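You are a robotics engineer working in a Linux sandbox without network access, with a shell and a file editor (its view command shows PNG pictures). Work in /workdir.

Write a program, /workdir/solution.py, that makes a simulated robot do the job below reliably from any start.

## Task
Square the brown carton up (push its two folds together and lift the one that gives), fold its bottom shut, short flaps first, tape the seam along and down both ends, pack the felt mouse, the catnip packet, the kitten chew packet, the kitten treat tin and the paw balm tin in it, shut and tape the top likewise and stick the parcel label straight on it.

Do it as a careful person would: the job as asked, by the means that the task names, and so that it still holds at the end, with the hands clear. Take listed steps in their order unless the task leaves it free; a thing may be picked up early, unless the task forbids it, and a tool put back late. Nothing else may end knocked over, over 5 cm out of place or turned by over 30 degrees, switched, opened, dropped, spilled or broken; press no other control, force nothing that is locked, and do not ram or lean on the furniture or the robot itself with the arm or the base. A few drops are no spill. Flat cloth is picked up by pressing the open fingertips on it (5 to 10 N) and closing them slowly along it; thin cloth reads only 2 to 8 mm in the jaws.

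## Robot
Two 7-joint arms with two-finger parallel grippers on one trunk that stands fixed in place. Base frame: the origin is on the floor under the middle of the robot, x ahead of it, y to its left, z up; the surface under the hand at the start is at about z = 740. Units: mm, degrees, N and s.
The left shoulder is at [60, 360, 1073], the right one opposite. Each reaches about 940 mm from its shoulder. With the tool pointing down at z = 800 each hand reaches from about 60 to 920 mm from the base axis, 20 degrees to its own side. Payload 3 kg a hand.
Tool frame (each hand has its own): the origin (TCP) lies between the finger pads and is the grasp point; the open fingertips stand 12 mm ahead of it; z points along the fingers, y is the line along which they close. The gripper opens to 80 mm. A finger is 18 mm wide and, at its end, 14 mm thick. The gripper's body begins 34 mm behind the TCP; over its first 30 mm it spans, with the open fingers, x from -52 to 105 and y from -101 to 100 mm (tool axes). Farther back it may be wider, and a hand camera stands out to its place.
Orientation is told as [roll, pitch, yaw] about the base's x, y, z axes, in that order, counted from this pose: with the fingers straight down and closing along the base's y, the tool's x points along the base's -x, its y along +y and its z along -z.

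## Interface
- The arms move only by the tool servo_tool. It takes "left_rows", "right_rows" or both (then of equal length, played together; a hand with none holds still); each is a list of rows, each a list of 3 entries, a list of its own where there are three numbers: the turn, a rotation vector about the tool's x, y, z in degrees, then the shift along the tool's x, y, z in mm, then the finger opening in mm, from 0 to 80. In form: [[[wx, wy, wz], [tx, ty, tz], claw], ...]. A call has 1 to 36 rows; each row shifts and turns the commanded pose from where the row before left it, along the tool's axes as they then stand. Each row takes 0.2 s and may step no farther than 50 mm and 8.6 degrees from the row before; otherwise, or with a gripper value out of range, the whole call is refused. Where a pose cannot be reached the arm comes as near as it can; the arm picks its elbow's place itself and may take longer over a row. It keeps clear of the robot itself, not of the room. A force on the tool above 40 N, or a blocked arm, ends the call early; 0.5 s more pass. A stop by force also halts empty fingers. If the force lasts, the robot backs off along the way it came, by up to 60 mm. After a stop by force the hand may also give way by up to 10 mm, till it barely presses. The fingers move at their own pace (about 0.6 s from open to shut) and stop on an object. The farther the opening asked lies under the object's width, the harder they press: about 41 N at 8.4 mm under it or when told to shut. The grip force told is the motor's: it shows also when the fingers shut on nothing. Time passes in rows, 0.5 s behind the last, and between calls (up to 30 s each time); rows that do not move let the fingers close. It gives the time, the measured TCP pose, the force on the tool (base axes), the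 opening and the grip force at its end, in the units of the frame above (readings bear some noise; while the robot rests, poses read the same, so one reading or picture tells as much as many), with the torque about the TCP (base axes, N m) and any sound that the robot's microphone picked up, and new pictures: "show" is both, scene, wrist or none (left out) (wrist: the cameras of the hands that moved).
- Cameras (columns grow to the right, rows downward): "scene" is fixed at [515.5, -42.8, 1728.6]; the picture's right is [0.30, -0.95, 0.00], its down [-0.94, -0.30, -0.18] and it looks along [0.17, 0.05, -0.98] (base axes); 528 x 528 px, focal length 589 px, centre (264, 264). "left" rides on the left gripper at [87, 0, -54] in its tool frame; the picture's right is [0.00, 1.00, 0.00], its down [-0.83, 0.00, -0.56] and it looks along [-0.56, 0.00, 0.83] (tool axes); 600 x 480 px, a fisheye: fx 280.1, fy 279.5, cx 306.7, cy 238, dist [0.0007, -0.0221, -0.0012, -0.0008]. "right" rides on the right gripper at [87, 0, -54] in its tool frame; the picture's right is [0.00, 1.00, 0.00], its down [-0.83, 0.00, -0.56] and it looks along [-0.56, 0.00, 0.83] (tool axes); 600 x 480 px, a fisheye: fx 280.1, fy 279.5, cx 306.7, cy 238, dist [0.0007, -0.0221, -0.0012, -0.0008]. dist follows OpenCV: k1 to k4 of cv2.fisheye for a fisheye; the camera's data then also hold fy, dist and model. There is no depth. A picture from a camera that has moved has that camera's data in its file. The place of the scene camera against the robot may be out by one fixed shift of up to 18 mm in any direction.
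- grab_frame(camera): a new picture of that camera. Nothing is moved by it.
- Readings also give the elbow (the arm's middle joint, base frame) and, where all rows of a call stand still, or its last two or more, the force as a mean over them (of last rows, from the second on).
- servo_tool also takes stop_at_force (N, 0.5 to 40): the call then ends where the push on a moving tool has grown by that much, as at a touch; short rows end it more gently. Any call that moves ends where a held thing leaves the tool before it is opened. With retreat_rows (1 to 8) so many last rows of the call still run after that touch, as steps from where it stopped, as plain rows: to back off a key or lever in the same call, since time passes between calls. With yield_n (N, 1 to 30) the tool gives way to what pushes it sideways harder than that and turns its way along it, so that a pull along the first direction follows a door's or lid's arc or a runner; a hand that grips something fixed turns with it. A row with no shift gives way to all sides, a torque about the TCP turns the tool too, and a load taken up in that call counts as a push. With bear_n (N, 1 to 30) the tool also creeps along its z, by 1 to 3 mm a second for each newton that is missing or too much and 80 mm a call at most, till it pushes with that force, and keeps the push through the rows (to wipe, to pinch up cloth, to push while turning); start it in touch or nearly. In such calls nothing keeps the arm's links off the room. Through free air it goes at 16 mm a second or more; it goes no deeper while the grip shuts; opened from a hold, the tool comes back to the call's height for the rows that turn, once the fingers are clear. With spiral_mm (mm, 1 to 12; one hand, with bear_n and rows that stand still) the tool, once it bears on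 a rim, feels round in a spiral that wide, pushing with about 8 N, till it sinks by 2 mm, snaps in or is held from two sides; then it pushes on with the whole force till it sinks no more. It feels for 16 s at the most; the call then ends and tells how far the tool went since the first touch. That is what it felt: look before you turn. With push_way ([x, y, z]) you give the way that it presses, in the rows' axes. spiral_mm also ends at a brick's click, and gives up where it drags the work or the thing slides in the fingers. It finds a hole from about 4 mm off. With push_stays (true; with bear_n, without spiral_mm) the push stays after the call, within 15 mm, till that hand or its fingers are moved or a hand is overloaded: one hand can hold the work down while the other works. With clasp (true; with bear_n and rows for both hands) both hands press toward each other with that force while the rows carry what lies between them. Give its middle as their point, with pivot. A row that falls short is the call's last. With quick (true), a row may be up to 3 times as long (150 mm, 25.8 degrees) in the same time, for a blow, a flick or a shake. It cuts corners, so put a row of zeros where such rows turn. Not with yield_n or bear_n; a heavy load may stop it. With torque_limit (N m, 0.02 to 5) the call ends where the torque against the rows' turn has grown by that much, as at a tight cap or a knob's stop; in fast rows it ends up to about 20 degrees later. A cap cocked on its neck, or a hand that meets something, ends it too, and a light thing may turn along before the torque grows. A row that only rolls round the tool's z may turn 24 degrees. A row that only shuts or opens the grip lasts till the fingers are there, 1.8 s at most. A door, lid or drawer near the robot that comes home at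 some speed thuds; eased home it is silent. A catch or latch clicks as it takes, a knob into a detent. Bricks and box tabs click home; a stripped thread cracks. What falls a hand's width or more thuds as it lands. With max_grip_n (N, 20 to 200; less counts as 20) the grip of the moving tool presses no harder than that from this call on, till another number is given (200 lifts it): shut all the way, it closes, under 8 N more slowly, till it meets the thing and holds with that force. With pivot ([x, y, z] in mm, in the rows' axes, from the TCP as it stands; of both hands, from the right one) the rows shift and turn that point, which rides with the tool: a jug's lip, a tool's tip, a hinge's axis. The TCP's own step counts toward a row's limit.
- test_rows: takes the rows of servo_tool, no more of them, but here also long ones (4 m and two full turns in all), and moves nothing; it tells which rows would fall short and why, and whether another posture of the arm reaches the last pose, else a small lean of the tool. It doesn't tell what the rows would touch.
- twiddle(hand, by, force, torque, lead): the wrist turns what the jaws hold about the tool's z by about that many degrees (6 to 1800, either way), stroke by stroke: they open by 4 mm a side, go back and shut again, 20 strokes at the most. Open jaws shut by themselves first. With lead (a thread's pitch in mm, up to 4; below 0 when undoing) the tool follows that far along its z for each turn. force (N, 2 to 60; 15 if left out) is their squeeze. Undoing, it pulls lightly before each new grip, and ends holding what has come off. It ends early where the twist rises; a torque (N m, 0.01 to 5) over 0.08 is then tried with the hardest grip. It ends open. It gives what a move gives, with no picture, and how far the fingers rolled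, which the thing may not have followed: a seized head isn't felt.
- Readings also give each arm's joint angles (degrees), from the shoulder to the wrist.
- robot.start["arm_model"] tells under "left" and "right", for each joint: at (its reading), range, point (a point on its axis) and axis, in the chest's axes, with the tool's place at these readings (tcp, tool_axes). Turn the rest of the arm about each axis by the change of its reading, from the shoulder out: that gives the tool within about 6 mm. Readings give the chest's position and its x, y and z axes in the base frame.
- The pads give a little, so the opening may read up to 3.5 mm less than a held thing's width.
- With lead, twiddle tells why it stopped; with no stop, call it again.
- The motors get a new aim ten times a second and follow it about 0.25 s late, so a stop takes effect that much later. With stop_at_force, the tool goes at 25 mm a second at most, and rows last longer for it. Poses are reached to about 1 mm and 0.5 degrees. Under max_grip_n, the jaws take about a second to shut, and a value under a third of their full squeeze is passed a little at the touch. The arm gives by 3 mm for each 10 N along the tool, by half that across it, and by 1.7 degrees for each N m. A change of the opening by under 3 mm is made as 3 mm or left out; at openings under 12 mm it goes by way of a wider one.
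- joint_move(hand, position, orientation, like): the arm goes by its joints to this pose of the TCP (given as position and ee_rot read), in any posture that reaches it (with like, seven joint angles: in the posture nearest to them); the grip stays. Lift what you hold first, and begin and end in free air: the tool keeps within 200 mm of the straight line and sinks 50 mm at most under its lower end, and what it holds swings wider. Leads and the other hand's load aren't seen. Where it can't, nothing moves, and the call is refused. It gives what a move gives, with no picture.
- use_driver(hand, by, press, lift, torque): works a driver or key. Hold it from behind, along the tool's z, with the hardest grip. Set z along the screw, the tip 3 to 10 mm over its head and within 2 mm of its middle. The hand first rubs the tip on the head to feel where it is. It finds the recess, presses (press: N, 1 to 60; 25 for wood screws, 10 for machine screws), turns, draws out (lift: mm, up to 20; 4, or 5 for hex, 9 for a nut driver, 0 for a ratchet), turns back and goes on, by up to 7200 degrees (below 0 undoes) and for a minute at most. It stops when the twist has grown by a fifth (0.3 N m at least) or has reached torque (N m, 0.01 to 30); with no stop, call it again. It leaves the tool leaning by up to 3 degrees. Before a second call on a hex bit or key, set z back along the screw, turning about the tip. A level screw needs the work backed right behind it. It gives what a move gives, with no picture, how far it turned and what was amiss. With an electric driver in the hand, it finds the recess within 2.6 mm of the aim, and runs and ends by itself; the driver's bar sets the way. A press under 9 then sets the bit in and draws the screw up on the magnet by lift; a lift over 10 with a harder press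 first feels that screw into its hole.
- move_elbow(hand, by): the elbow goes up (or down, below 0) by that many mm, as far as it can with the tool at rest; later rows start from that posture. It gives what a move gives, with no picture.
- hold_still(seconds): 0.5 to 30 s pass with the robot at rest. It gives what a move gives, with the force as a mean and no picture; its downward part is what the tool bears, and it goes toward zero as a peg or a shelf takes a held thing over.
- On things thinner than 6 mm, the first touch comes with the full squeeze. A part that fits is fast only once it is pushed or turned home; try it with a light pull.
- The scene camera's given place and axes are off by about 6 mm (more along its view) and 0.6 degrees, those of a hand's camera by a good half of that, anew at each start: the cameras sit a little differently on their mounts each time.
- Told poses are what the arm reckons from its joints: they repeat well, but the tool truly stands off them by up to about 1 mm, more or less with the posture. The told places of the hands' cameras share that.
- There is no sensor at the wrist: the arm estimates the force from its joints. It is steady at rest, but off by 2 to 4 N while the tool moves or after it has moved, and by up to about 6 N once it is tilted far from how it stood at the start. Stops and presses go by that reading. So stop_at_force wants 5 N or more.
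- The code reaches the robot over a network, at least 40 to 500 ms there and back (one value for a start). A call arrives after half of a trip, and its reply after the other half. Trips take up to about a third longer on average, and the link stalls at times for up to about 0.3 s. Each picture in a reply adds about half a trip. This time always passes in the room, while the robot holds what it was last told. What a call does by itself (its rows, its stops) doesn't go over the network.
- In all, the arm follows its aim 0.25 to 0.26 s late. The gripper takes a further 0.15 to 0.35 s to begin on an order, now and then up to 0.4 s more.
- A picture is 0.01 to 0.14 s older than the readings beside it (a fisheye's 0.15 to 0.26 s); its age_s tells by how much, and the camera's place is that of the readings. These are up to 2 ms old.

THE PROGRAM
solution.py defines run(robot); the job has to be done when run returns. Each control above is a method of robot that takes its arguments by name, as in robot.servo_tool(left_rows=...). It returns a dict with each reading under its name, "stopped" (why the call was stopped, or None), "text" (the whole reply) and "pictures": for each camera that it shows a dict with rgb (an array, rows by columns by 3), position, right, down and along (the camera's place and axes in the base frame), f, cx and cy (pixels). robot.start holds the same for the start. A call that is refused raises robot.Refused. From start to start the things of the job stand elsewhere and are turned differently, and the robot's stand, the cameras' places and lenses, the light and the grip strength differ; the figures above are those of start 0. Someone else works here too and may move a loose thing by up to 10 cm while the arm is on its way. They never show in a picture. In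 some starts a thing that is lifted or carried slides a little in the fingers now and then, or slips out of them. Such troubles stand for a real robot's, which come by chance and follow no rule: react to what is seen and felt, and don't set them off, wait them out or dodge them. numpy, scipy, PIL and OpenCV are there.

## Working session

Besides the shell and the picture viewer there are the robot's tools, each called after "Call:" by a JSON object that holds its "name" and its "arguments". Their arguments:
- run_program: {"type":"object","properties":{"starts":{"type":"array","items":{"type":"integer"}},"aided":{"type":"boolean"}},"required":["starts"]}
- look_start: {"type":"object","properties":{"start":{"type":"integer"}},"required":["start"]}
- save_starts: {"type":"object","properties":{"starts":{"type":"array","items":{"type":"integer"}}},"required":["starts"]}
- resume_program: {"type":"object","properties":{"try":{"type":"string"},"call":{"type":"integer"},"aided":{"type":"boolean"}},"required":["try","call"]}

Start 0 reads:
clock: 0.0
left_position: [534.2, 293.4, 1017.0]
left_ee_rot: [0.0, 0.0, 0.1]
left_wrist_force: [0.0, -0.1, 0.0]
left_moment: [0.01, 0.0, -0.01]
left_width: 80.0
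left_grip_force: 0.1
left_joint angles: [4.4, -8.0, 3.6, 136.3, 0.6, 51.7, 7.6]
left_elbow: [96.8, 352.0, 1397.1]
right_position: [643.6, -229.7, 1010.1]
right_ee_rot: [0.0, 0.0, 0.0]
right_wrist_force: [-0.1, 0.0, 0.0]
right_moment: [0.0, -0.01, 0.0]
right_width: 80.0
right_grip_force: 0.1
right_joint angles: [8.1, 12.0, 4.7, 112.3, -1.2, 55.7, 13.5]
right_elbow: [204.1, -333.0, 1364.9]
chest position: [-0.1, -0.0, 1072.9]
chest axes: [[1.0, -0.0002, 0.0], [0.0002, 1.0, 0.0], [0.0, 0.0, 1.0]]
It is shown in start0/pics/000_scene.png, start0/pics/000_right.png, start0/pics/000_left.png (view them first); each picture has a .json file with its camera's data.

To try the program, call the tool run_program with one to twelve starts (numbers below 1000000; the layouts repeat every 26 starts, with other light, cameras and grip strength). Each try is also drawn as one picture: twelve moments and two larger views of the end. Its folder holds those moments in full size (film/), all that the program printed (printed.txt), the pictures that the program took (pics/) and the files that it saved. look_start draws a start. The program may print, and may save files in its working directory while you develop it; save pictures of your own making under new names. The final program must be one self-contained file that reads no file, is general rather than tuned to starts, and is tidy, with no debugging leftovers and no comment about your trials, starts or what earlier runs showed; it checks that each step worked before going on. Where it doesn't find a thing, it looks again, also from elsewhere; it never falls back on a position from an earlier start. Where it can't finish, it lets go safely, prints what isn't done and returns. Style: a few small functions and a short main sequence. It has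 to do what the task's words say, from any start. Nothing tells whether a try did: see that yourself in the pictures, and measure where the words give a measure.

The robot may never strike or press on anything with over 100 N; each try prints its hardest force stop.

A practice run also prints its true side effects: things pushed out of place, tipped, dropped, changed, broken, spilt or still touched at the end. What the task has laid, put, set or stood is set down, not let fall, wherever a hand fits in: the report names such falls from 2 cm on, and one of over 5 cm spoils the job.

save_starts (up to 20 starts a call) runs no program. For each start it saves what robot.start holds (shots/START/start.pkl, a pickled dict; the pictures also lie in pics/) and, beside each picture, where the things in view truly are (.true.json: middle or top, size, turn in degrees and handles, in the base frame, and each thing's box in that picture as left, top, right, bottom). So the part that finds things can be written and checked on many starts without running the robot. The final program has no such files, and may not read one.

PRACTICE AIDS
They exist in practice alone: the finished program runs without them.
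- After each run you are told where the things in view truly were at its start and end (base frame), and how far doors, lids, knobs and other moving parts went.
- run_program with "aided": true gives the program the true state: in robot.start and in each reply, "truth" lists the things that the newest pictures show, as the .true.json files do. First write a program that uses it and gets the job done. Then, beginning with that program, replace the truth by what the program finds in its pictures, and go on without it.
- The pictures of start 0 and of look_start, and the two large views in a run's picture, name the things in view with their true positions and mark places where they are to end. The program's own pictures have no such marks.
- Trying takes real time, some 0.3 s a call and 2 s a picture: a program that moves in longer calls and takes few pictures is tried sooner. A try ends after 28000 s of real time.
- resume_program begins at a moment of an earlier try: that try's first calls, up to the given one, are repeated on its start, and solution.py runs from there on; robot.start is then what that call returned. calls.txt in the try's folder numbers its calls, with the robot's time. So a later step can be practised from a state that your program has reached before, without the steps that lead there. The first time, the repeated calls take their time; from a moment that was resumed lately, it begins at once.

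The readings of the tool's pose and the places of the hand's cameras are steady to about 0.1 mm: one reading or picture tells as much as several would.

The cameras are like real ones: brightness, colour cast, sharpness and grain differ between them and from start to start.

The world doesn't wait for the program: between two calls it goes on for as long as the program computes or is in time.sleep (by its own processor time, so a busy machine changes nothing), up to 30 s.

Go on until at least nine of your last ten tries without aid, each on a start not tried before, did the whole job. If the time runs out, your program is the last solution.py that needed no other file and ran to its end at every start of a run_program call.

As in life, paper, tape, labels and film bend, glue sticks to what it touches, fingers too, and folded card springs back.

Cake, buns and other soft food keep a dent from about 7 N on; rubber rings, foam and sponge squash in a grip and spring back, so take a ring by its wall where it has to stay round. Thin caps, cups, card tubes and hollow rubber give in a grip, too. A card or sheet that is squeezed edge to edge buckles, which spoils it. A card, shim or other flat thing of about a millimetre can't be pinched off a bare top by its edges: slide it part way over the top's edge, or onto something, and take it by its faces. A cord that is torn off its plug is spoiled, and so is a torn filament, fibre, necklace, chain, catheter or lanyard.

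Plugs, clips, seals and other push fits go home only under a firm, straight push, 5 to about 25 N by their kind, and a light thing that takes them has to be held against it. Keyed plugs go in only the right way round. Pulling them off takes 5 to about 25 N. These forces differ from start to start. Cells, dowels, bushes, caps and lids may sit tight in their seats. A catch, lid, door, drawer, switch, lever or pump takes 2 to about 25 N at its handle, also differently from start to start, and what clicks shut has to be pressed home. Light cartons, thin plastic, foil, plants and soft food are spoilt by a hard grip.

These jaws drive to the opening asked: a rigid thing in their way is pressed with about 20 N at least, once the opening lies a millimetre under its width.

```bash
cd /workdir; ls -laR . | head -50; nproc; free -g; python3 -c "import cv2, scipy, numpy; print(cv2.__version__, scipy.__version__, numpy.__version__)"; pip list 2>/dev/null
```

```text
.:
total 16
drwxr-xr-x  4 agent agent 4096 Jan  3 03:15 .
drwxr-xr-x 22 root  root  4096 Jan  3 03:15 ..
drwxr-xr-x  2 agent agent 4096 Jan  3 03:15 pics
drwxr-xr-x  3 agent agent 4096 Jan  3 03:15 start0

./pics:
total 8
drwxr-xr-x 2 agent agent 4096 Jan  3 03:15 .
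drwxr-xr-x 4 agent agent 4096 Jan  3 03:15 ..

./start0:
total 12
drwxr-xr-x 3 agent agent 4096 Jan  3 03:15 .
drwxr-xr-x 4 agent agent 4096 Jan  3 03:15 ..
drwxr-xr-x 2 agent agent 4096 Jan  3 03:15 pics

./start0/pics:
total 1260
drwxr-xr-x 2 agent agent   4096 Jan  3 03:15 .
drwxr-xr-x 3 agent agent   4096 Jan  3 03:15 ..
-rw-r--r-- 1 agent agent    273 Jan  1  1970 000_left.json
-rw-r--r-- 1 agent agent 377522 Jan  1  1970 000_left.png
-rw-r--r-- 1 agent agent    272 Jan  1  1970 000_right.json
-rw-r--r-- 1 agent agent 397246 Jan  1  1970 000_right.png
-rw-r--r-- 1 agent agent    196 Jan  1  1970 000_scene.json
-rw-r--r-- 1 agent agent 490534 Jan  1  1970 000_scene.png
2
               total        used        free      shared  buff/cache   available
Mem:               3           0           3           0           0           3
Swap:              0           0           0
4.12.0 1.16.1 2.3.5
```

View /workdir/start0/pics/000_scene.png

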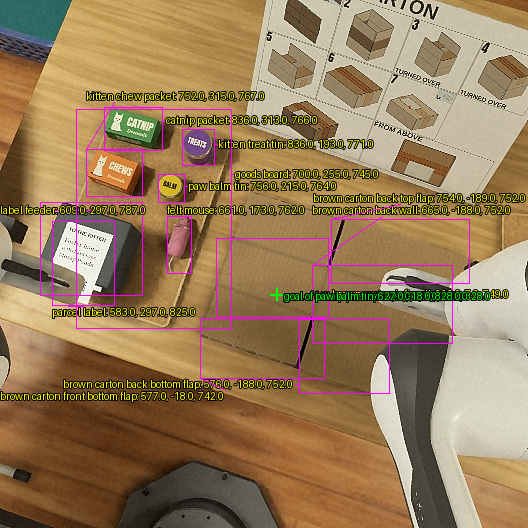

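View /workdir/start0/pics/000_right.png

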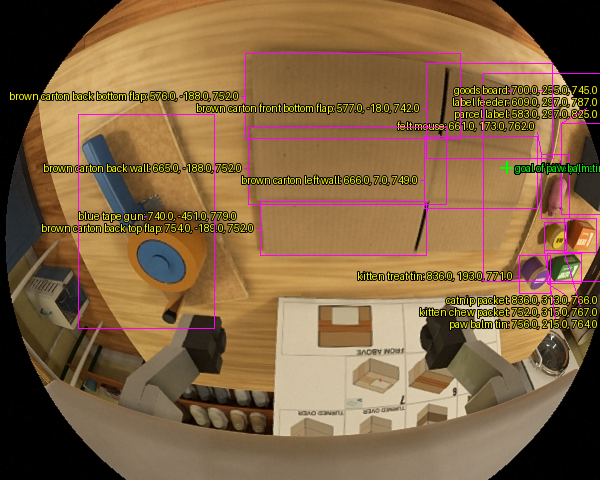

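View /workdir/start0/pics/000_left.png

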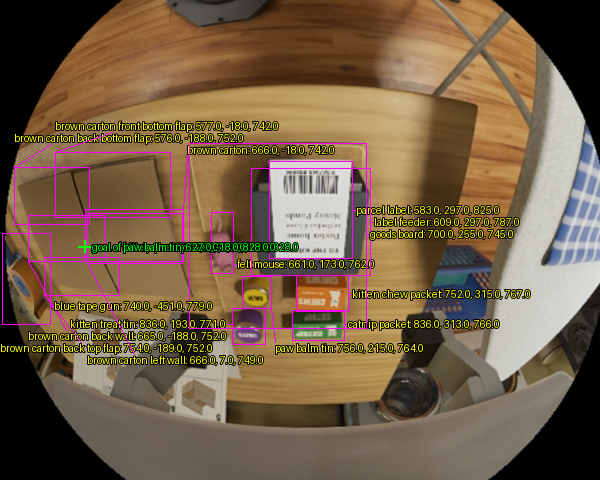

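Call:
{"name": "save_starts", "arguments": {"starts": [0,1,2,3,4,5,6,7,8,9,10,11,12]}}

```text
shots/0: start.pkl, pics/000_scene.true.json, pics/000_right.true.json, pics/000_left.true.json
shots/1: start.pkl, pics/000_scene.true.json, pics/000_right.true.json, pics/000_left.true.json
shots/2: start.pkl, pics/000_scene.true.json, pics/000_right.true.json, pics/000_left.true.json
shots/3: start.pkl, pics/000_scene.true.json, pics/000_right.true.json, pics/000_left.true.json
shots/4: start.pkl, pics/000_scene.true.json, pics/000_right.true.json, pics/000_left.true.json
shots/5: start.pkl, pics/000_scene.true.json, pics/000_right.true.json, pics/000_left.true.json
shots/6: start.pkl, pics/000_scene.true.json, pics/000_right.true.json, pics/000_left.true.json
shots/7: start.pkl, pics/000_scene.true.json, pics/000_right.true.json, pics/000_left.true.json
shots/8: start.pkl, pics/000_scene.true.json, pics/000_right.true.json, pics/000_left.true.json
shots/9: start.pkl, pics/000_scene.true.json, pics/000_right.true.json, pics/000_left.true.json
shots/10: start.pkl, pics/000_scene.true.json, pics/000_right.true.json, pics/000_left.true.json
shots/11: start.pkl, pics/000_scene.true.json, pics/000_right.true.json, pics/000_left.true.json
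shots/12: start.pkl, pics/000_scene.true.json, pics/000_right.true.json, pics/000_left.true.json
```

```bash
cd /workdir; cat start0/pics/*.json; ls -R shots | head -30; python3 -V; python3 -c "import matplotlib" ; which gcc g++ cc; python3 -c "help('modules')" 2>/dev/null | tail -80
```

```text
{"position": [447.8, 293.8, 1070.7], "right": [-0.0001, 1.0, -0.0003], "down": [0.8265, 0.0002, 0.5629], "along": [0.5629, -0.0002, -0.8265], "f": 280.1, "cx": 306.7, "cy": 238.0, "fy": 279.5, "dist": [0.0007, -0.0221, -0.0012, -0.0008], "model": "fisheye", "age_s": 0.231}{"position": [557.0, -228.3, 1064.2], "right": [0.0014, 1.0, -0.0001], "down": [0.8264, -0.0011, 0.563], "along": [0.563, -0.0009, -0.8264], "f": 280.1, "cx": 306.7, "cy": 238.0, "fy": 279.5, "dist": [0.0007, -0.0221, -0.0012, -0.0008], "model": "fisheye", "age_s": 0.184}{"position": [515.5, -42.8, 1728.6], "right": [0.3017, -0.9534, 0.0], "down": [-0.9379, -0.2968, -0.1797], "along": [0.1713, 0.0542, -0.9837], "f": 588.8, "cx": 264.0, "cy": 264.0, "age_s": 0.021}shots:
0
1
10
11
12
2
3
4
5
6
7
8
9

shots/0:
pics
start.pkl

shots/0/pics:
000_left.json
000_left.png
000_left.true.json
000_right.json
000_right.png
000_right.true.json
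000_scene.json
000_scene.png
000_scene.true.json

Python 3.13.15
__future__          _string             fileinput           resource
__hello__           _strptime           fnmatch             rlcompleter
__phello__          _struct             fractions           robot_link
_abc                _suggestions        fsspec              runpy
_aix_support        _symtable           ftplib              sched
_android_support    _sysconfig          functools           scipy
_apple_support      _sysconfigdata__linux_x86_64-linux-gnu gc                  secrets
_ast                _testbuffer         genericpath         select
_asyncio            _testcapi           getopt              selectors
_bisect             _testclinic         getpass             shelve
_blake2             _testclinic_limited gettext             shlex
_bz2                _testexternalinspection glfw                shutil
_codecs             _testimportmultiple glob                signal
_codecs_cn          _testinternalcapi   graphlib            site
_codecs_hk          _testlimitedcapi    grp                 smtplib
_codecs_iso2022     _testmultiphase     gzip                socket
_codecs_jp          _testsinglephase    hashlib             socketserver
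_codecs_kr          _thread             heapq               sqlite3
_codecs_tw          _threading_local    hmac                sre_compile
_collections        _tokenize           html                sre_constants
_collections_abc    _tracemalloc        http                sre_parse
_colorize           _typing             idlelib             ssl
_compat_pickle      _uuid               imaplib             stat
_compression        _warnings           importlib           statistics
_contextvars        _weakref            importlib_resources string
_csv                _weakrefset         inspect             stringprep
_ctypes             _xxtestfuzz         io                  struct
_ctypes_test        _zoneinfo           ipaddress           subprocess
_curses             abc                 itertools           symtable
_curses_panel       absl                json                sys
_datetime           antigravity         keyword             sysconfig
_dbm                argparse            linecache           syslog
_decimal            array               locale              tabnanny
_elementtree        ast                 logging             tarfile
_functools          asyncio             lzma                tempfile
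_gdbm               atexit              mailbox             termios
_hashlib            base64              marshal             test
_heapq              bdb                 math                textwrap
_imp                binascii            mimetypes           this
_interpchannels     bisect              mmap                threading
_interpqueues       builtins            modulefinder        time
_interpreters       bz2                 mujoco              timeit
_io                 cProfile            multiprocessing     tkinter
_ios_support        calendar            netrc               token
_json               cmath               ntpath              tokenize
_locale             cmd                 nturl2path          tomllib
_lsprof             code                numbers             trace
_lzma               codecs              numpy               traceback
_markupbase         codeop              opcode              tracemalloc
_md5                collections         operator            tty
_multibytecodec     colorsys            optparse            turtle
_multiprocessing    compileall          os                  turtledemo
_opcode             concurrent          pathlib             types
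_opcode_metadata    configparser        pdb                 typing
_operator           contextlib          pickle              typing_extensions
_osx_support        contextvars         pickletools         unicodedata
_pickle             copy                pkgutil             unittest
_posixshmem         copyreg             platform            urllib
_posixsubprocess    csv                 plistlib            uuid
_py_abc             ctypes              poplib              venv
_pydatetime         curses              posix               warnings
_pydecimal          cv2                 posixpath           wave
_pyio               dataclasses         pprint              weakref
_pylong             datetime            profile             webbrowser
_pyrepl             dbm                 pstats              wsgiref
_queue              decimal             pty                 xml
_random             difflib             pwd                 xmlrpc
_sha1               dis                 py_compile          xxlimited
_sha2               doctest             pyclbr              xxlimited_35
_sha3               email               pydoc               xxsubtype
_signal             encodings           pydoc_data          zipapp
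_sitebuiltins       ensurepip           pyexpat             zipfile
_socket             enum                queue               zipimport
_sqlite3            errno               quopri              zipp
_sre                etils               random              zlib
_ssl                faulthandler        re                  zoneinfo

Enter any module name to get more help.  Or, type "modules spam" to search
for modules whose name or summary contain the string "spam".
Traceback (most recent call last):
  File "<string>", line 1, in <module>
    import matplotlib
ModuleNotFoundError: No module named 'matplotlib'
which: no gcc in (/usr/local/sbin:/usr/local/bin:/usr/sbin:/usr/bin:/sbin:/bin)
which: no g++ in (/usr/local/sbin:/usr/local/bin:/usr/sbin:/usr/bin:/sbin:/bin)
which: no cc in (/usr/local/sbin:/usr/local/bin:/usr/sbin:/usr/bin:/sbin:/bin)
```

```bash
cd /workdir; python3 -c "
import json,pickle
for c in ['scene','right','left']:
    d=json.load(open(f'shots/0/pics/000_{c}.true.json'))
    print(c, type(d))
    if isinstance(d,dict):
        for k,v in d.items():
            if isinstance(v,list):
                print(k)
                for e in v: print('  ',e)
            else: print(k,v)
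    else:
        for e in d: print('  ',e)
s=pickle.load(open('shots/0/start.pkl','rb'))
for k,v in s.items():
    if k!='pictures': print(k,':',v)
"
```

```text
scene <class 'dict'>
time_s 0.0
things
   {'name': 'brown carton', 'centre': [666.0, -18.0, 742.0], 'size': [220.0, 91.0, 4.0], 'yaw': -90.0, 'tilt': 0, 'foot_top_z': [740.0, 743.0]}
   {'name': 'felt mouse', 'centre': [661.0, 173.0, 762.0], 'size': [85.0, 28.0, 25.0], 'yaw': 0.0, 'tilt': 0, 'foot_top_z': [749.0, 774.0], 'box': [167, 216, 191, 273]}
   {'name': 'brown carton inside', 'top': [627.0, -18.0, 828.0], 'size': [208.0, 158.0], 'yaw': -90.0}
   {'name': 'catnip packet', 'centre': [836.0, 313.0, 766.0], 'size': [84.0, 44.0, 32.0], 'yaw': -88.0, 'tilt': 0, 'foot_top_z': [750.0, 782.0], 'box': [104, 107, 162, 150]}
   {'name': 'kitten chew packet', 'centre': [752.0, 315.0, 767.0], 'size': [74.0, 50.0, 34.0], 'yaw': -93.0, 'tilt': 0, 'foot_top_z': [750.0, 784.0], 'box': [86, 149, 142, 196]}
   {'name': 'kitten treat tin', 'centre': [836.0, 193.0, 771.0], 'size': [50.0, 50.0, 42.0], 'yaw': -90.0, 'tilt': 0, 'foot_top_z': [750.0, 792.0], 'box': [182, 129, 214, 165]}
   {'name': 'paw balm tin', 'centre': [756.0, 215.0, 764.0], 'size': [42.0, 42.0, 28.0], 'yaw': -90.0, 'tilt': 0, 'foot_top_z': [750.0, 778.0], 'box': [158, 174, 184, 202]}
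   {'name': 'parcel label', 'centre': [583.0, 297.0, 825.0], 'size': [76.0, 114.0, 0.0], 'yaw': -90.0, 'tilt': 0, 'foot_top_z': [824.0, 826.0], 'box': [52, 221, 114, 305]}
   {'name': 'label feeder', 'centre': [609.0, 297.0, 787.0], 'size': [120.0, 118.0, 75.0], 'yaw': -90.0, 'tilt': 0, 'foot_top_z': [750.0, 825.0], 'box': [40, 202, 142, 295]}
   {'name': 'brown carton back wall', 'centre': [665.0, -188.0, 752.0], 'moves': 'turns', 'axis': [-1.0, 0.01, 0.0], 'pivot': [665.0, -298.0, 750.0], 'now': 178.0, 'shut_open': [90.0, 0.0], 'box': [312, 265, 452, 343]}
   {'name': 'brown carton back bottom flap', 'centre': [576.0, -188.0, 752.0], 'handles': [[541.0, -223.0, 752.0]], 'moves': 'turns', 'axis': [-0.01, -1.0, 0.0], 'pivot': [620.0, -188.0, 752.0], 'now': 0.0, 'shut_open': [90.0, 0.0], 'box': [299, 319, 389, 393]}
   {'name': 'brown carton back top flap', 'centre': [754.0, -189.0, 752.0], 'handles': [[789.0, -189.0, 752.0]], 'moves': 'turns', 'axis': [0.01, 1.0, 0.0], 'pivot': [711.0, -188.0, 752.0], 'now': 0.0, 'shut_open': [90.0, 0.0], 'box': [331, 219, 469, 283]}
   {'name': 'goods board', 'centre': [700.0, 255.0, 745.0], 'size': [220.0, 340.0, 10.0], 'yaw': -90.0, 'tilt': 0, 'foot_top_z': [740.0, 750.0], 'box': [76, 109, 231, 328]}
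   {'name': 'blue tape gun', 'centre': [740.0, -451.0, 779.0], 'size': [307.0, 125.0, 58.0], 'yaw': 16.0, 'tilt': 0, 'foot_top_z': [750.0, 808.0], 'handles': [[655.0, -493.0, 779.0]]}
   {'name': 'brown carton front bottom flap', 'centre': [577.0, -18.0, 742.0], 'handles': [[543.0, 18.0, 742.0]], 'moves': 'turns', 'axis': [0.01, 1.0, 0.0], 'pivot': [621.0, -18.0, 742.0], 'now': 0.0, 'shut_open': [90.0, 0.0], 'box': [200, 318, 324, 378]}
   {'name': 'brown carton left wall', 'centre': [666.0, 7.0, 749.0], 'moves': 'turns', 'axis': [-1.0, 0.01, 0.0], 'pivot': [666.0, -78.0, 750.0], 'now': 2.0, 'shut_open': [90.0, 0.0], 'box': [216, 238, 328, 316]}
right <class 'dict'>
time_s 0.0
things
   {'name': 'brown carton', 'centre': [666.0, -18.0, 742.0], 'size': [220.0, 91.0, 4.0], 'yaw': -90.0, 'tilt': 0, 'foot_top_z': [740.0, 743.0]}
   {'name': 'felt mouse', 'centre': [661.0, 173.0, 762.0], 'size': [85.0, 28.0, 25.0], 'yaw': 0.0, 'tilt': 0, 'foot_top_z': [749.0, 774.0], 'box': [541, 154, 569, 218]}
   {'name': 'brown carton inside', 'top': [627.0, -18.0, 828.0], 'size': [208.0, 158.0], 'yaw': -90.0}
   {'name': 'catnip packet', 'centre': [836.0, 313.0, 766.0], 'size': [84.0, 44.0, 32.0], 'yaw': -88.0, 'tilt': 0, 'foot_top_z': [750.0, 782.0], 'box': [547, 253, 581, 283]}
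   {'name': 'kitten chew packet', 'centre': [752.0, 315.0, 767.0], 'size': [74.0, 50.0, 34.0], 'yaw': -93.0, 'tilt': 0, 'foot_top_z': [750.0, 784.0], 'box': [564, 218, 596, 252]}
   {'name': 'kitten treat tin', 'centre': [836.0, 193.0, 771.0], 'size': [50.0, 50.0, 42.0], 'yaw': -90.0, 'tilt': 0, 'foot_top_z': [750.0, 792.0], 'box': [519, 255, 550, 293]}
   {'name': 'paw balm tin', 'centre': [756.0, 215.0, 764.0], 'size': [42.0, 42.0, 28.0], 'yaw': -90.0, 'tilt': 0, 'foot_top_z': [750.0, 778.0], 'box': [544, 222, 566, 250]}
   {'name': 'parcel label', 'centre': [583.0, 297.0, 825.0], 'size': [76.0, 114.0, 0.0], 'yaw': -90.0, 'tilt': 0, 'foot_top_z': [824.0, 826.0], 'box': [605, 187, 610, 200]}
   {'name': 'label feeder', 'centre': [609.0, 297.0, 787.0], 'size': [120.0, 118.0, 75.0], 'yaw': -90.0, 'tilt': 0, 'foot_top_z': [750.0, 825.0], 'box': [561, 123, 611, 214]}
   {'name': 'brown carton back wall', 'centre': [665.0, -188.0, 752.0], 'moves': 'turns', 'axis': [-1.0, 0.01, 0.0], 'pivot': [665.0, -298.0, 750.0], 'now': 178.0, 'shut_open': [90.0, 0.0], 'box': [248, 127, 446, 204]}
   {'name': 'brown carton back bottom flap', 'centre': [576.0, -188.0, 752.0], 'handles': [[541.0, -223.0, 752.0]], 'moves': 'turns', 'axis': [-0.01, -1.0, 0.0], 'pivot': [620.0, -188.0, 752.0], 'now': 0.0, 'shut_open': [90.0, 0.0], 'box': [245, 53, 460, 138]}
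   {'name': 'brown carton back top flap', 'centre': [754.0, -189.0, 752.0], 'handles': [[789.0, -189.0, 752.0]], 'moves': 'turns', 'axis': [0.01, 1.0, 0.0], 'pivot': [711.0, -188.0, 752.0], 'now': 0.0, 'shut_open': [90.0, 0.0], 'box': [260, 201, 426, 255]}
   {'name': 'goods board', 'centre': [700.0, 255.0, 745.0], 'size': [220.0, 340.0, 10.0], 'yaw': -90.0, 'tilt': 0, 'foot_top_z': [740.0, 750.0], 'box': [483, 73, 611, 281]}
   {'name': 'blue tape gun', 'centre': [740.0, -451.0, 779.0], 'size': [307.0, 125.0, 58.0], 'yaw': 16.0, 'tilt': 0, 'foot_top_z': [750.0, 808.0], 'handles': [[655.0, -493.0, 779.0]], 'box': [78, 114, 214, 328]}
   {'name': 'brown carton front bottom flap', 'centre': [577.0, -18.0, 742.0], 'handles': [[543.0, 18.0, 742.0]], 'moves': 'turns', 'axis': [0.01, 1.0, 0.0], 'pivot': [621.0, -18.0, 742.0], 'now': 0.0, 'shut_open': [90.0, 0.0], 'box': [426, 63, 552, 158]}
   {'name': 'brown carton left wall', 'centre': [666.0, 7.0, 749.0], 'moves': 'turns', 'axis': [-1.0, 0.01, 0.0], 'pivot': [666.0, -78.0, 750.0], 'now': 2.0, 'shut_open': [90.0, 0.0], 'box': [424, 136, 537, 208]}
left <class 'dict'>
time_s 0.0
things
   {'name': 'brown carton', 'centre': [666.0, -18.0, 742.0], 'size': [220.0, 91.0, 4.0], 'yaw': -90.0, 'tilt': 0, 'foot_top_z': [740.0, 743.0], 'box': [85, 209, 183, 261]}
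   {'name': 'felt mouse', 'centre': [661.0, 173.0, 762.0], 'size': [85.0, 28.0, 25.0], 'yaw': 0.0, 'tilt': 0, 'foot_top_z': [749.0, 774.0], 'box': [211, 212, 233, 273]}
   {'name': 'brown carton inside', 'top': [627.0, -18.0, 828.0], 'size': [208.0, 158.0], 'yaw': -90.0}
   {'name': 'catnip packet', 'centre': [836.0, 313.0, 766.0], 'size': [84.0, 44.0, 32.0], 'yaw': -88.0, 'tilt': 0, 'foot_top_z': [750.0, 782.0], 'box': [292, 310, 344, 340]}
   {'name': 'kitten chew packet', 'centre': [752.0, 315.0, 767.0], 'size': [74.0, 50.0, 34.0], 'yaw': -93.0, 'tilt': 0, 'foot_top_z': [750.0, 784.0], 'box': [296, 275, 348, 311]}
   {'name': 'kitten treat tin', 'centre': [836.0, 193.0, 771.0], 'size': [50.0, 50.0, 42.0], 'yaw': -90.0, 'tilt': 0, 'foot_top_z': [750.0, 792.0], 'box': [232, 308, 265, 344]}
   {'name': 'paw balm tin', 'centre': [756.0, 215.0, 764.0], 'size': [42.0, 42.0, 28.0], 'yaw': -90.0, 'tilt': 0, 'foot_top_z': [750.0, 778.0], 'box': [242, 276, 271, 308]}
   {'name': 'parcel label', 'centre': [583.0, 297.0, 825.0], 'size': [76.0, 114.0, 0.0], 'yaw': -90.0, 'tilt': 0, 'foot_top_z': [824.0, 826.0], 'box': [269, 161, 352, 258]}
   {'name': 'label feeder', 'centre': [609.0, 297.0, 787.0], 'size': [120.0, 118.0, 75.0], 'yaw': -90.0, 'tilt': 0, 'foot_top_z': [750.0, 825.0], 'box': [251, 168, 370, 275]}
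   {'name': 'brown carton back wall', 'centre': [665.0, -188.0, 752.0], 'moves': 'turns', 'axis': [-1.0, 0.01, 0.0], 'pivot': [665.0, -298.0, 750.0], 'now': 178.0, 'shut_open': [90.0, 0.0], 'box': [28, 215, 104, 261]}
   {'name': 'brown carton back bottom flap', 'centre': [576.0, -188.0, 752.0], 'handles': [[541.0, -223.0, 752.0]], 'moves': 'turns', 'axis': [-0.01, -1.0, 0.0], 'pivot': [620.0, -188.0, 752.0], 'now': 0.0, 'shut_open': [90.0, 0.0], 'box': [14, 167, 89, 224]}
   {'name': 'brown carton back top flap', 'centre': [754.0, -189.0, 752.0], 'handles': [[789.0, -189.0, 752.0]], 'moves': 'turns', 'axis': [0.01, 1.0, 0.0], 'pivot': [711.0, -188.0, 752.0], 'now': 0.0, 'shut_open': [90.0, 0.0], 'box': [44, 257, 119, 295]}
   {'name': 'goods board', 'centre': [700.0, 255.0, 745.0], 'size': [220.0, 340.0, 10.0], 'yaw': -90.0, 'tilt': 0, 'foot_top_z': [740.0, 750.0], 'box': [189, 143, 366, 328]}
   {'name': 'blue tape gun', 'centre': [740.0, -451.0, 779.0], 'size': [307.0, 125.0, 58.0], 'yaw': 16.0, 'tilt': 0, 'foot_top_z': [750.0, 808.0], 'handles': [[655.0, -493.0, 779.0]], 'box': [2, 233, 50, 324]}
   {'name': 'brown carton front bottom flap', 'centre': [577.0, -18.0, 742.0], 'handles': [[543.0, 18.0, 742.0]], 'moves': 'turns', 'axis': [0.01, 1.0, 0.0], 'pivot': [621.0, -18.0, 742.0], 'now': 0.0, 'shut_open': [90.0, 0.0], 'box': [55, 152, 170, 217]}
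   {'name': 'brown carton left wall', 'centre': [666.0, 7.0, 749.0], 'moves': 'turns', 'axis': [-1.0, 0.01, 0.0], 'pivot': [666.0, -78.0, 750.0], 'now': 2.0, 'shut_open': [90.0, 0.0], 'box': [87, 213, 182, 263]}
stopped : None
text : clock: 0.0
left_position: [534.2, 293.4, 1017.0]
left_ee_rot: [0.0, 0.0, 0.1]
left_wrist_force: [0.0, -0.1, 0.0]
left_moment: [0.01, 0.0, -0.01]
left_width: 80.0
left_grip_force: 0.1
left_joint angles: [4.4, -8.0, 3.6, 136.3, 0.6, 51.7, 7.6]
left_elbow: [96.8, 352.0, 1397.1]
right_position: [643.6, -229.7, 1010.1]
right_ee_rot: [0.0, 0.0, 0.0]
right_wrist_force: [-0.1, 0.0, 0.0]
right_moment: [0.0, -0.01, 0.0]
right_width: 80.0
right_grip_force: 0.1
right_joint angles: [8.1, 12.0, 4.7, 112.3, -1.2, 55.7, 13.5]
right_elbow: [204.1, -333.0, 1364.9]
chest position: [-0.1, -0.0, 1072.9]
chest axes: [[1.0, -0.0002, 0.0], [0.0002, 1.0, 0.0], [0.0, 0.0, 1.0]]
clock : 0.0
left_position : [534.2, 293.4, 1017.0]
left_ee_rot : [0.0, 0.0, 0.1]
left_wrist_force : [0.0, -0.1, 0.0]
left_moment : [0.01, 0.0, -0.01]
left_width : 80.0
left_grip_force : 0.1
left_joint angles : [4.4, -8.0, 3.6, 136.3, 0.6, 51.7, 7.6]
left_elbow : [96.8, 352.0, 1397.1]
right_position : [643.6, -229.7, 1010.1]
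right_ee_rot : [0.0, 0.0, 0.0]
right_wrist_force : [-0.1, 0.0, 0.0]
right_moment : [0.0, -0.01, 0.0]
right_width : 80.0
right_grip_force : 0.1
right_joint angles : [8.1, 12.0, 4.7, 112.3, -1.2, 55.7, 13.5]
right_elbow : [204.1, -333.0, 1364.9]
chest position : [-0.1, -0.0, 1072.9]
chest axes : [[1.0, -0.0002, 0.0], [0.0002, 1.0, 0.0], [0.0, 0.0, 1.0]]
arm_model : {'left': {'at': [4.38, -7.95, 3.56, 136.26, 0.62, 51.67, 7.57], 'range': [[-164.0, 164.0], [-99.0, 99.0], [-164.0, 164.0], [6.0, 174.0], [-164.0, 164.0], [-33.0, 179.0], [-209.0, 119.0]], 'point': [[60.0, 360.0, 0.0], [60.0, 360.0, 0.0], [16.4, 363.3, 313.0], [97.3, 352.0, 324.4], [446.6, 305.1, 151.0], [446.6, 305.1, 151.0], [533.9, 293.6, 44.0]], 'axis': [[0.0, 0.0, -1.0], [0.0763, 0.9971, 0.0], [0.1379, -0.0106, -0.9904], [0.1374, 0.9905, 0.0086], [-0.7779, 0.1025, 0.62], [0.1307, 0.9914, 0.0001], [-0.0003, 0.0, 1.0]], 'slides': [False, False, False, False, False, False, False], 'tcp': [533.9, 293.6, -56.0], 'tool_axes': [[-1.0, -0.0011, -0.0003], [-0.0011, 1.0, 0.0], [0.0003, 0.0, -1.0]]}, 'right': {'at': [8.14, 12.03, 4.72, 112.25, -1.18, 55.73, 13.45], 'range': [[-164.0, 164.0], [-99.0, 99.0], [-164.0, 164.0], [6.0, 174.0], [-164.0, 164.0], [-33.0, 179.0], [-209.0, 119.0]], 'point': [[60.0, -360.0, 0.0], [60.0, -360.0, 0.0], [125.2, -350.7, 309.1], [203.8, -332.6, 291.9], [558.2, -249.7, 144.1], [558.2, -249.7, 144.1], [643.8, -229.3, 37.1]], 'axis': [[0.0, 0.0, 1.0], [-0.1416, 0.9899, 0.0], [0.2063, 0.0295, 0.978], [-0.2208, 0.9752, 0.0172], [0.8041, 0.192, -0.5626], [-0.2322, 0.9727, 0.0001], [0.0005, 0.0002, -1.0]], 'slides': [False, False, False, False, False, False, False], 'tcp': [643.9, -229.2, -62.9], 'tool_axes': [[-1.0, 0.0004, -0.0005], [0.0004, 1.0, 0.0002], [0.0005, 0.0002, -1.0]]}}
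```

```bash
cd /workdir; mkdir -p v; python3 -c "
import cv2,numpy as np
ims=[cv2.imread(f'shots/{i}/pics/000_scene.png') for i in range(12)]
cv2.imwrite('v/a.png',np.vstack([np.hstack(ims[i*3:i*3+3]) for i in range(2)]))
cv2.imwrite('v/b.png',np.vstack([np.hstack(ims[i*3:i*3+3]) for i in range(2,4)]))
cv2.imwrite('v/c.png',cv2.resize(ims[0],None,fx=2.5,fy=2.5,interpolation=cv2.INTER_CUBIC))
"
```

```text
(no output)
```

View /workdir/v/a.png

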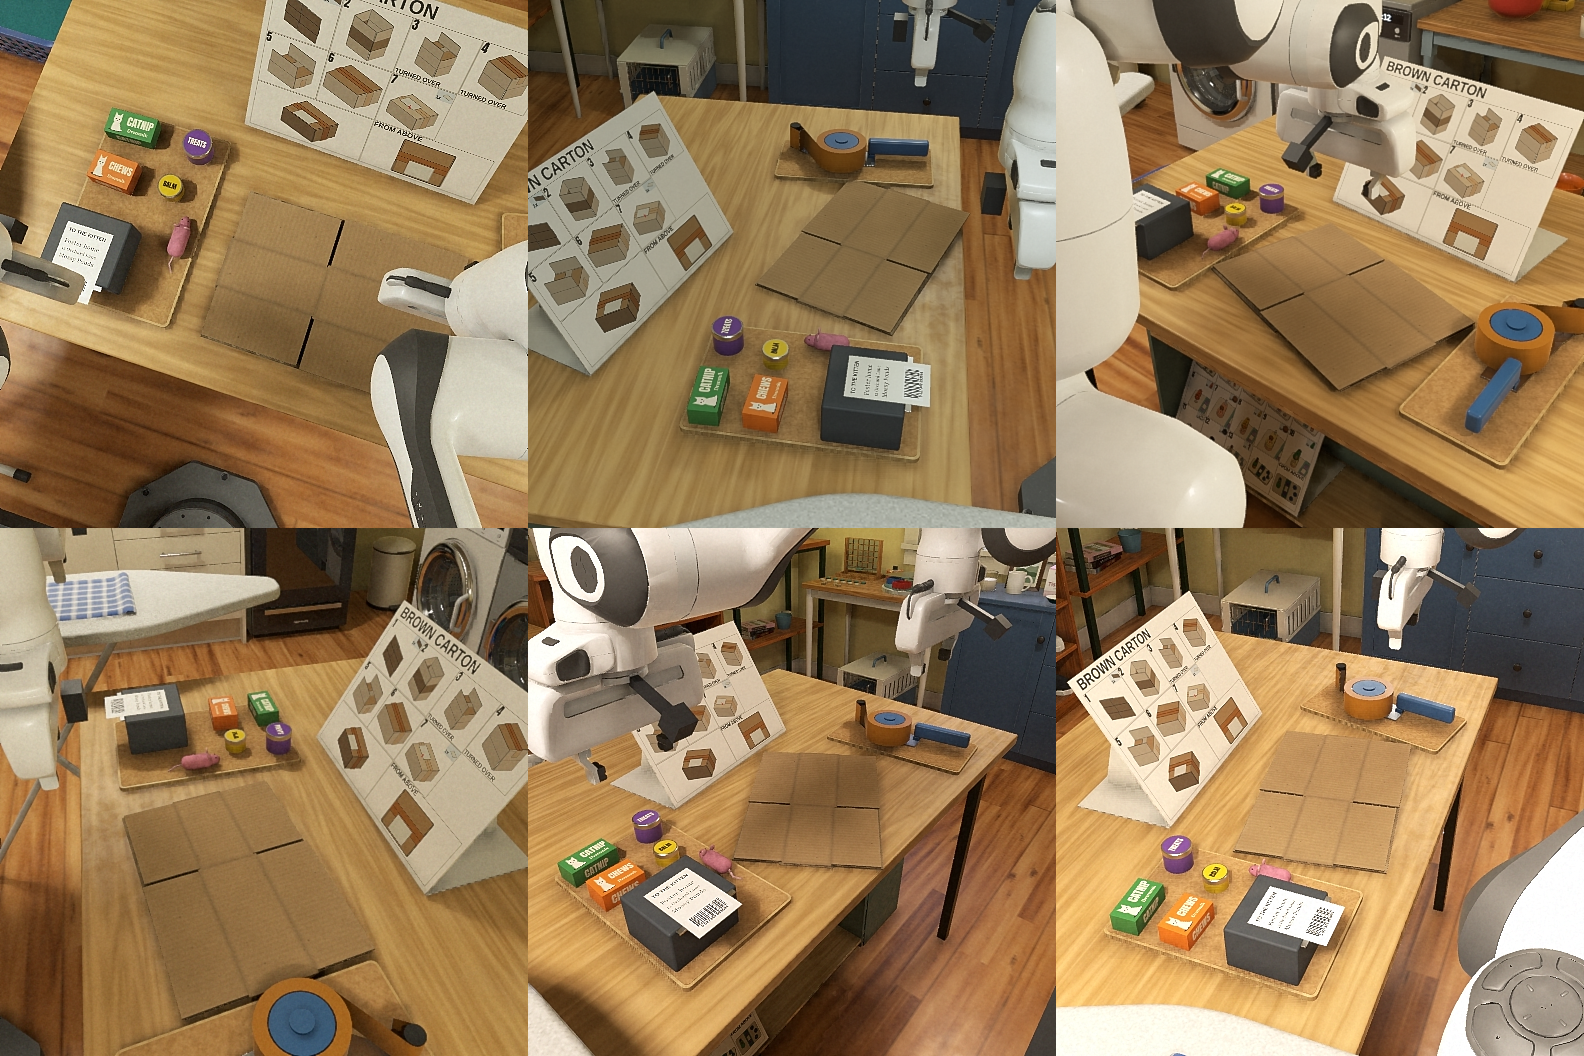

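View /workdir/v/b.png

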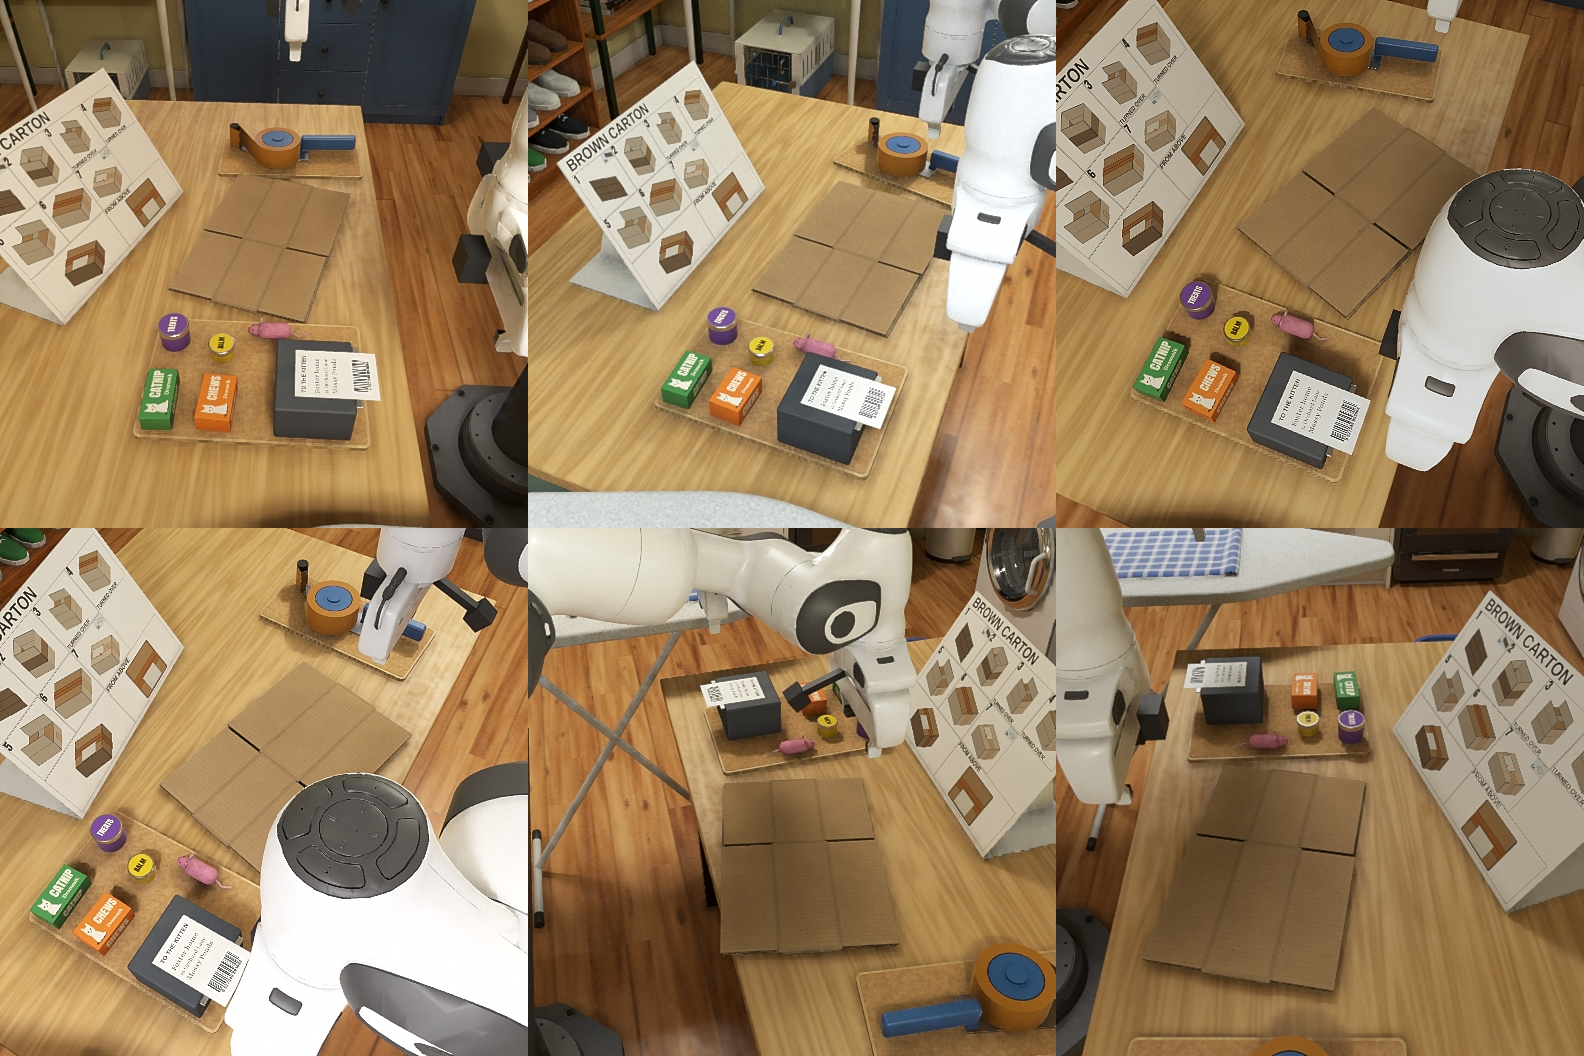

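View /workdir/v/c.png

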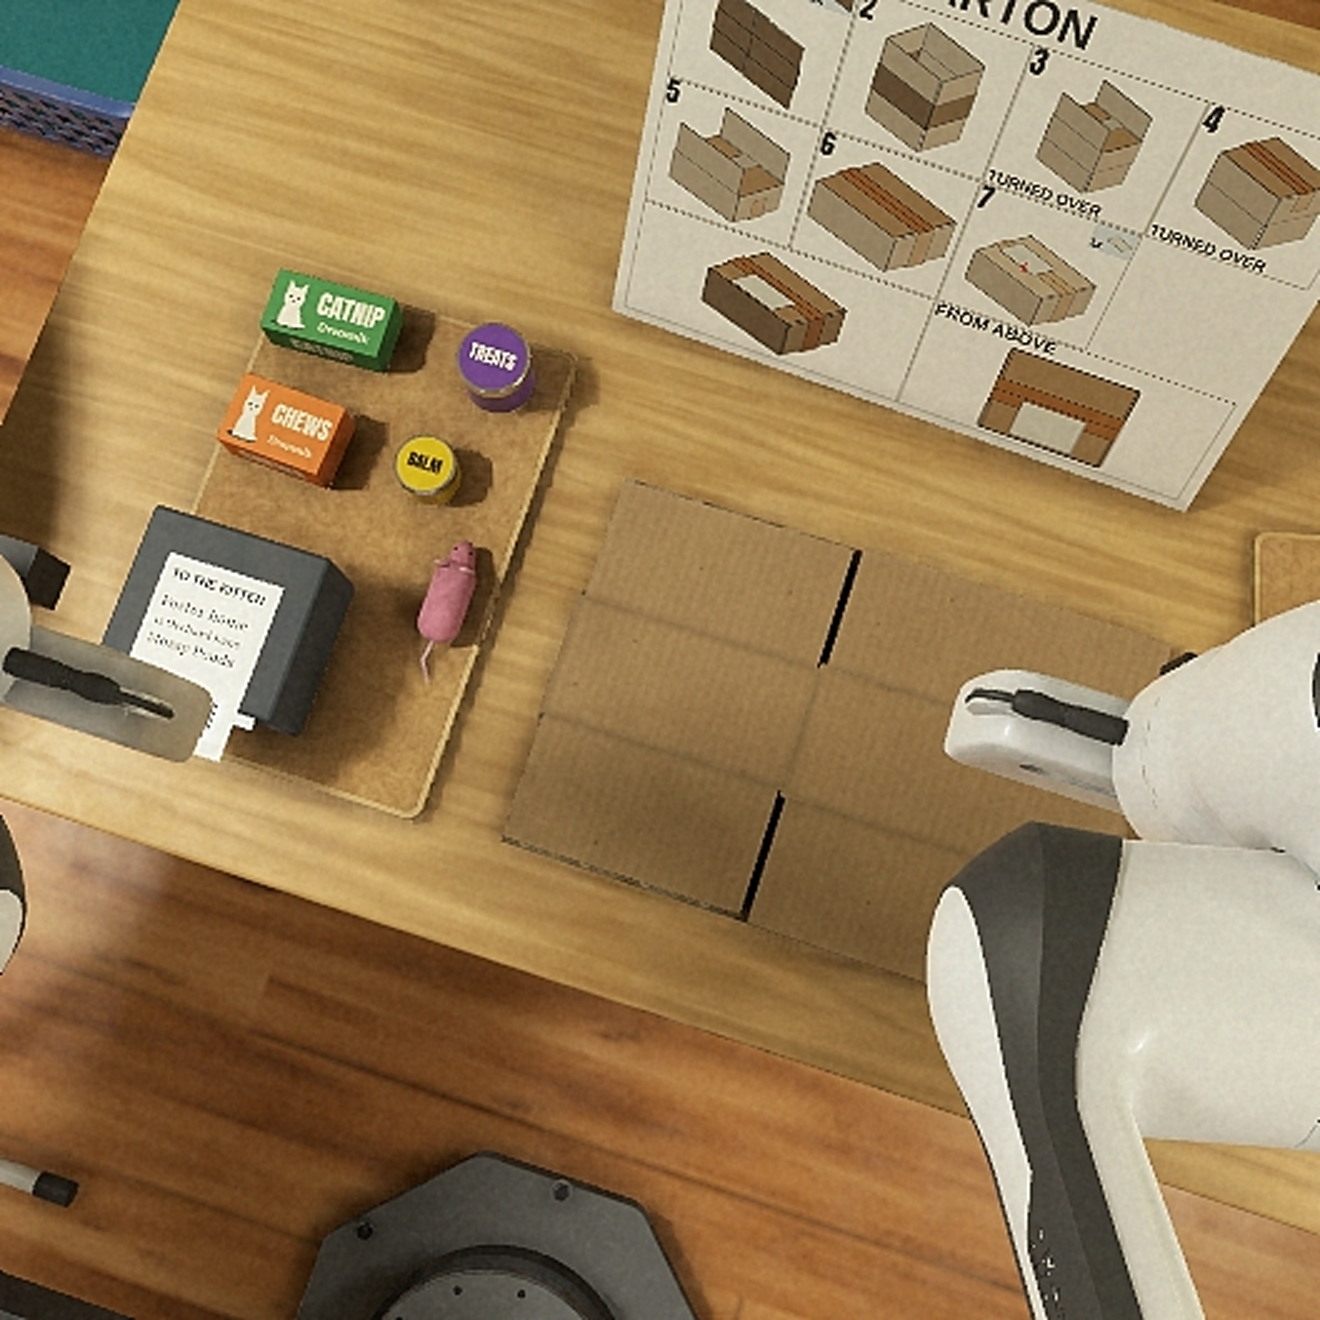

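Call:
{"name": "save_starts", "arguments": {"starts": [13,14,15,16,17,18,19,20,21,22,23,24,25]}}

```text
shots/13: start.pkl, pics/000_scene.true.json, pics/000_right.true.json, pics/000_left.true.json
shots/14: start.pkl, pics/000_scene.true.json, pics/000_right.true.json, pics/000_left.true.json
shots/15: start.pkl, pics/000_scene.true.json, pics/000_right.true.json, pics/000_left.true.json
shots/16: start.pkl, pics/000_scene.true.json, pics/000_right.true.json, pics/000_left.true.json
shots/17: start.pkl, pics/000_scene.true.json, pics/000_right.true.json, pics/000_left.true.json
shots/18: start.pkl, pics/000_scene.true.json, pics/000_right.true.json, pics/000_left.true.json
shots/19: start.pkl, pics/000_scene.true.json, pics/000_right.true.json, pics/000_left.true.json
shots/20: start.pkl, pics/000_scene.true.json, pics/000_right.true.json, pics/000_left.true.json
shots/21: start.pkl, pics/000_scene.true.json, pics/000_right.true.json, pics/000_left.true.json
shots/22: start.pkl, pics/000_scene.true.json, pics/000_right.true.json, pics/000_left.true.json
shots/23: start.pkl, pics/000_scene.true.json, pics/000_right.true.json, pics/000_left.true.json
shots/24: start.pkl, pics/000_scene.true.json, pics/000_right.true.json, pics/000_left.true.json
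shots/25: start.pkl, pics/000_scene.true.json, pics/000_right.true.json, pics/000_left.true.json
```

```bash
cd /workdir; cat > tab.py <<'E'
import json,pickle,numpy as np
for i in range(26):
    T={}
    for c in ['scene','right','left']:
        for e in json.load(open(f'shots/{i}/pics/000_{c}.true.json'))['things']: T[e['name']]=e
    s=pickle.load(open(f'shots/{i}/start.pkl','rb'))
    def f(n):
        e=T.get(n)
        if not e: return '   -   '
        return '%4d %4d %3d y%4d'%(*e['centre'],e['yaw'])
    print(i,'cart',f('brown carton'),T['brown carton']['size'],'| gun',f('blue tape gun'),'| feed',f('label feeder'),'| mouse',f('felt mouse'),'| cam',np.round(s['pictures']['scene']['position']))
print()
for i in range(26):
    T={}
    for c in ['scene','right','left']:
        for e in json.load(open(f'shots/{i}/pics/000_{c}.true.json'))['things']: T[e['name']]=e
    s=pickle.load(open(f'shots/{i}/start.pkl','rb'))
    def f(n):
        e=T.get(n)
        if not e: return '   -   '
        return '%4d %4d y%4d'%(*e['centre'][:2],e['yaw'])
    print(i,'board',f('goods board'),'| cat',f('catnip packet'),'| chew',f('kitten chew packet'),'| treat',f('kitten treat tin'),'| balm',f('paw balm tin'),np.round(s['left_position']),np.round(s['right_position']),s['left_ee_rot'],s['chest position'])
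E
python3 tab.py
```

```text
0 cart  666  -18 742 y -90 [220.0, 91.0, 4.0] | gun  740 -451 779 y  16 | feed  609  297 787 y -90 | mouse  661  173 762 y   0 | cam [ 516.  -43. 1729.]
1 cart  667   25 742 y-110 [220.0, 91.0, 4.0] | gun  687 -361 779 y   4 | feed  609  347 787 y -90 | mouse  661  223 762 y   0 | cam [ 596. 1033. 1574.]
2 cart  713  -43 742 y-108 [220.0, 91.0, 4.0] | gun    -    | feed  613  251 787 y -91 | mouse  664  127 762 y  -1 | cam [ -90. -704. 1471.]
3 cart  673  -16 742 y -83 [220.0, 91.0, 4.0] | gun    -    | feed  609  297 787 y -90 | mouse  661  173 762 y   0 | cam [ 588. -638. 1395.]
4 cart  627  -23 742 y -56 [220.0, 91.0, 4.0] | gun    -    | feed  609  297 787 y -90 | mouse  661  173 762 y   0 | cam [ 167.  589. 1322.]
5 cart  714  -48 742 y -81 [220.0, 91.0, 4.0] | gun    -    | feed    -    | mouse  717  126 762 y   0 | cam [ 354.  904. 1567.]
6 cart  720    2 742 y-105 [220.0, 91.0, 4.0] | gun  653 -383 779 y   3 | feed  609  297 787 y -90 | mouse  661  173 762 y   0 | cam [ 652.  709. 1437.]
7 cart  706   19 742 y -95 [220.0, 91.0, 4.0] | gun    -    | feed  609  347 787 y -90 | mouse  661  223 762 y   0 | cam [ 394.  986. 1608.]
8 cart  739   27 742 y-111 [220.0, 91.0, 4.0] | gun    -    | feed  659  347 787 y -90 | mouse  711  223 762 y   0 | cam [ 560.  525. 1579.]
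9 cart  729   42 742 y-104 [220.0, 91.0, 4.0] | gun    -    | feed  659  347 787 y -90 | mouse  711  223 762 y   0 | cam [ 470.  475. 1594.]
10 cart  628  -12 742 y-102 [220.0, 91.0, 4.0] | gun    -    | feed  609  297 787 y -90 | mouse  661  173 762 y   0 | cam [ 363. -887. 1634.]
11 cart  705  -51 742 y-102 [220.0, 91.0, 4.0] | gun    -    | feed  609  247 787 y -90 | mouse  661  123 762 y   0 | cam [ 756. -626. 1461.]
12 cart  636  -48 742 y-108 [220.0, 91.0, 4.0] | gun    -    | feed  609  247 787 y -90 | mouse  661  123 762 y   0 | cam [ 518. -709. 1348.]
13 cart  694 -104 742 y -99 [220.0, 91.0, 4.0] | gun    -    | feed  615  252 787 y -90 | mouse  667  128 762 y   0 | cam [ 694.  499. 1566.]
14 cart  632  -19 742 y -75 [220.0, 91.0, 4.0] | gun    -    | feed  609  297 787 y -90 | mouse  661  173 762 y   0 | cam [ 494. -666. 1353.]
15 cart  639  -89 742 y -78 [220.0, 91.0, 4.0] | gun    -    | feed  609  247 787 y -90 | mouse  661  123 762 y   0 | cam [ 488.  493. 1556.]Traceback (most recent call last):
  File "/workdir/tab.py", line 11, in <module>
    print(i,'cart',f('brown carton'),T['brown carton']['size'],'| gun',f('blue tape gun'),'| feed',f('label feeder'),'| mouse',f('felt mouse'),'| cam',np.round(s['pictures']['scene']['position']))
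                                     ~^^^^^^^^^^^^^^^^
KeyError: 'brown carton'
```

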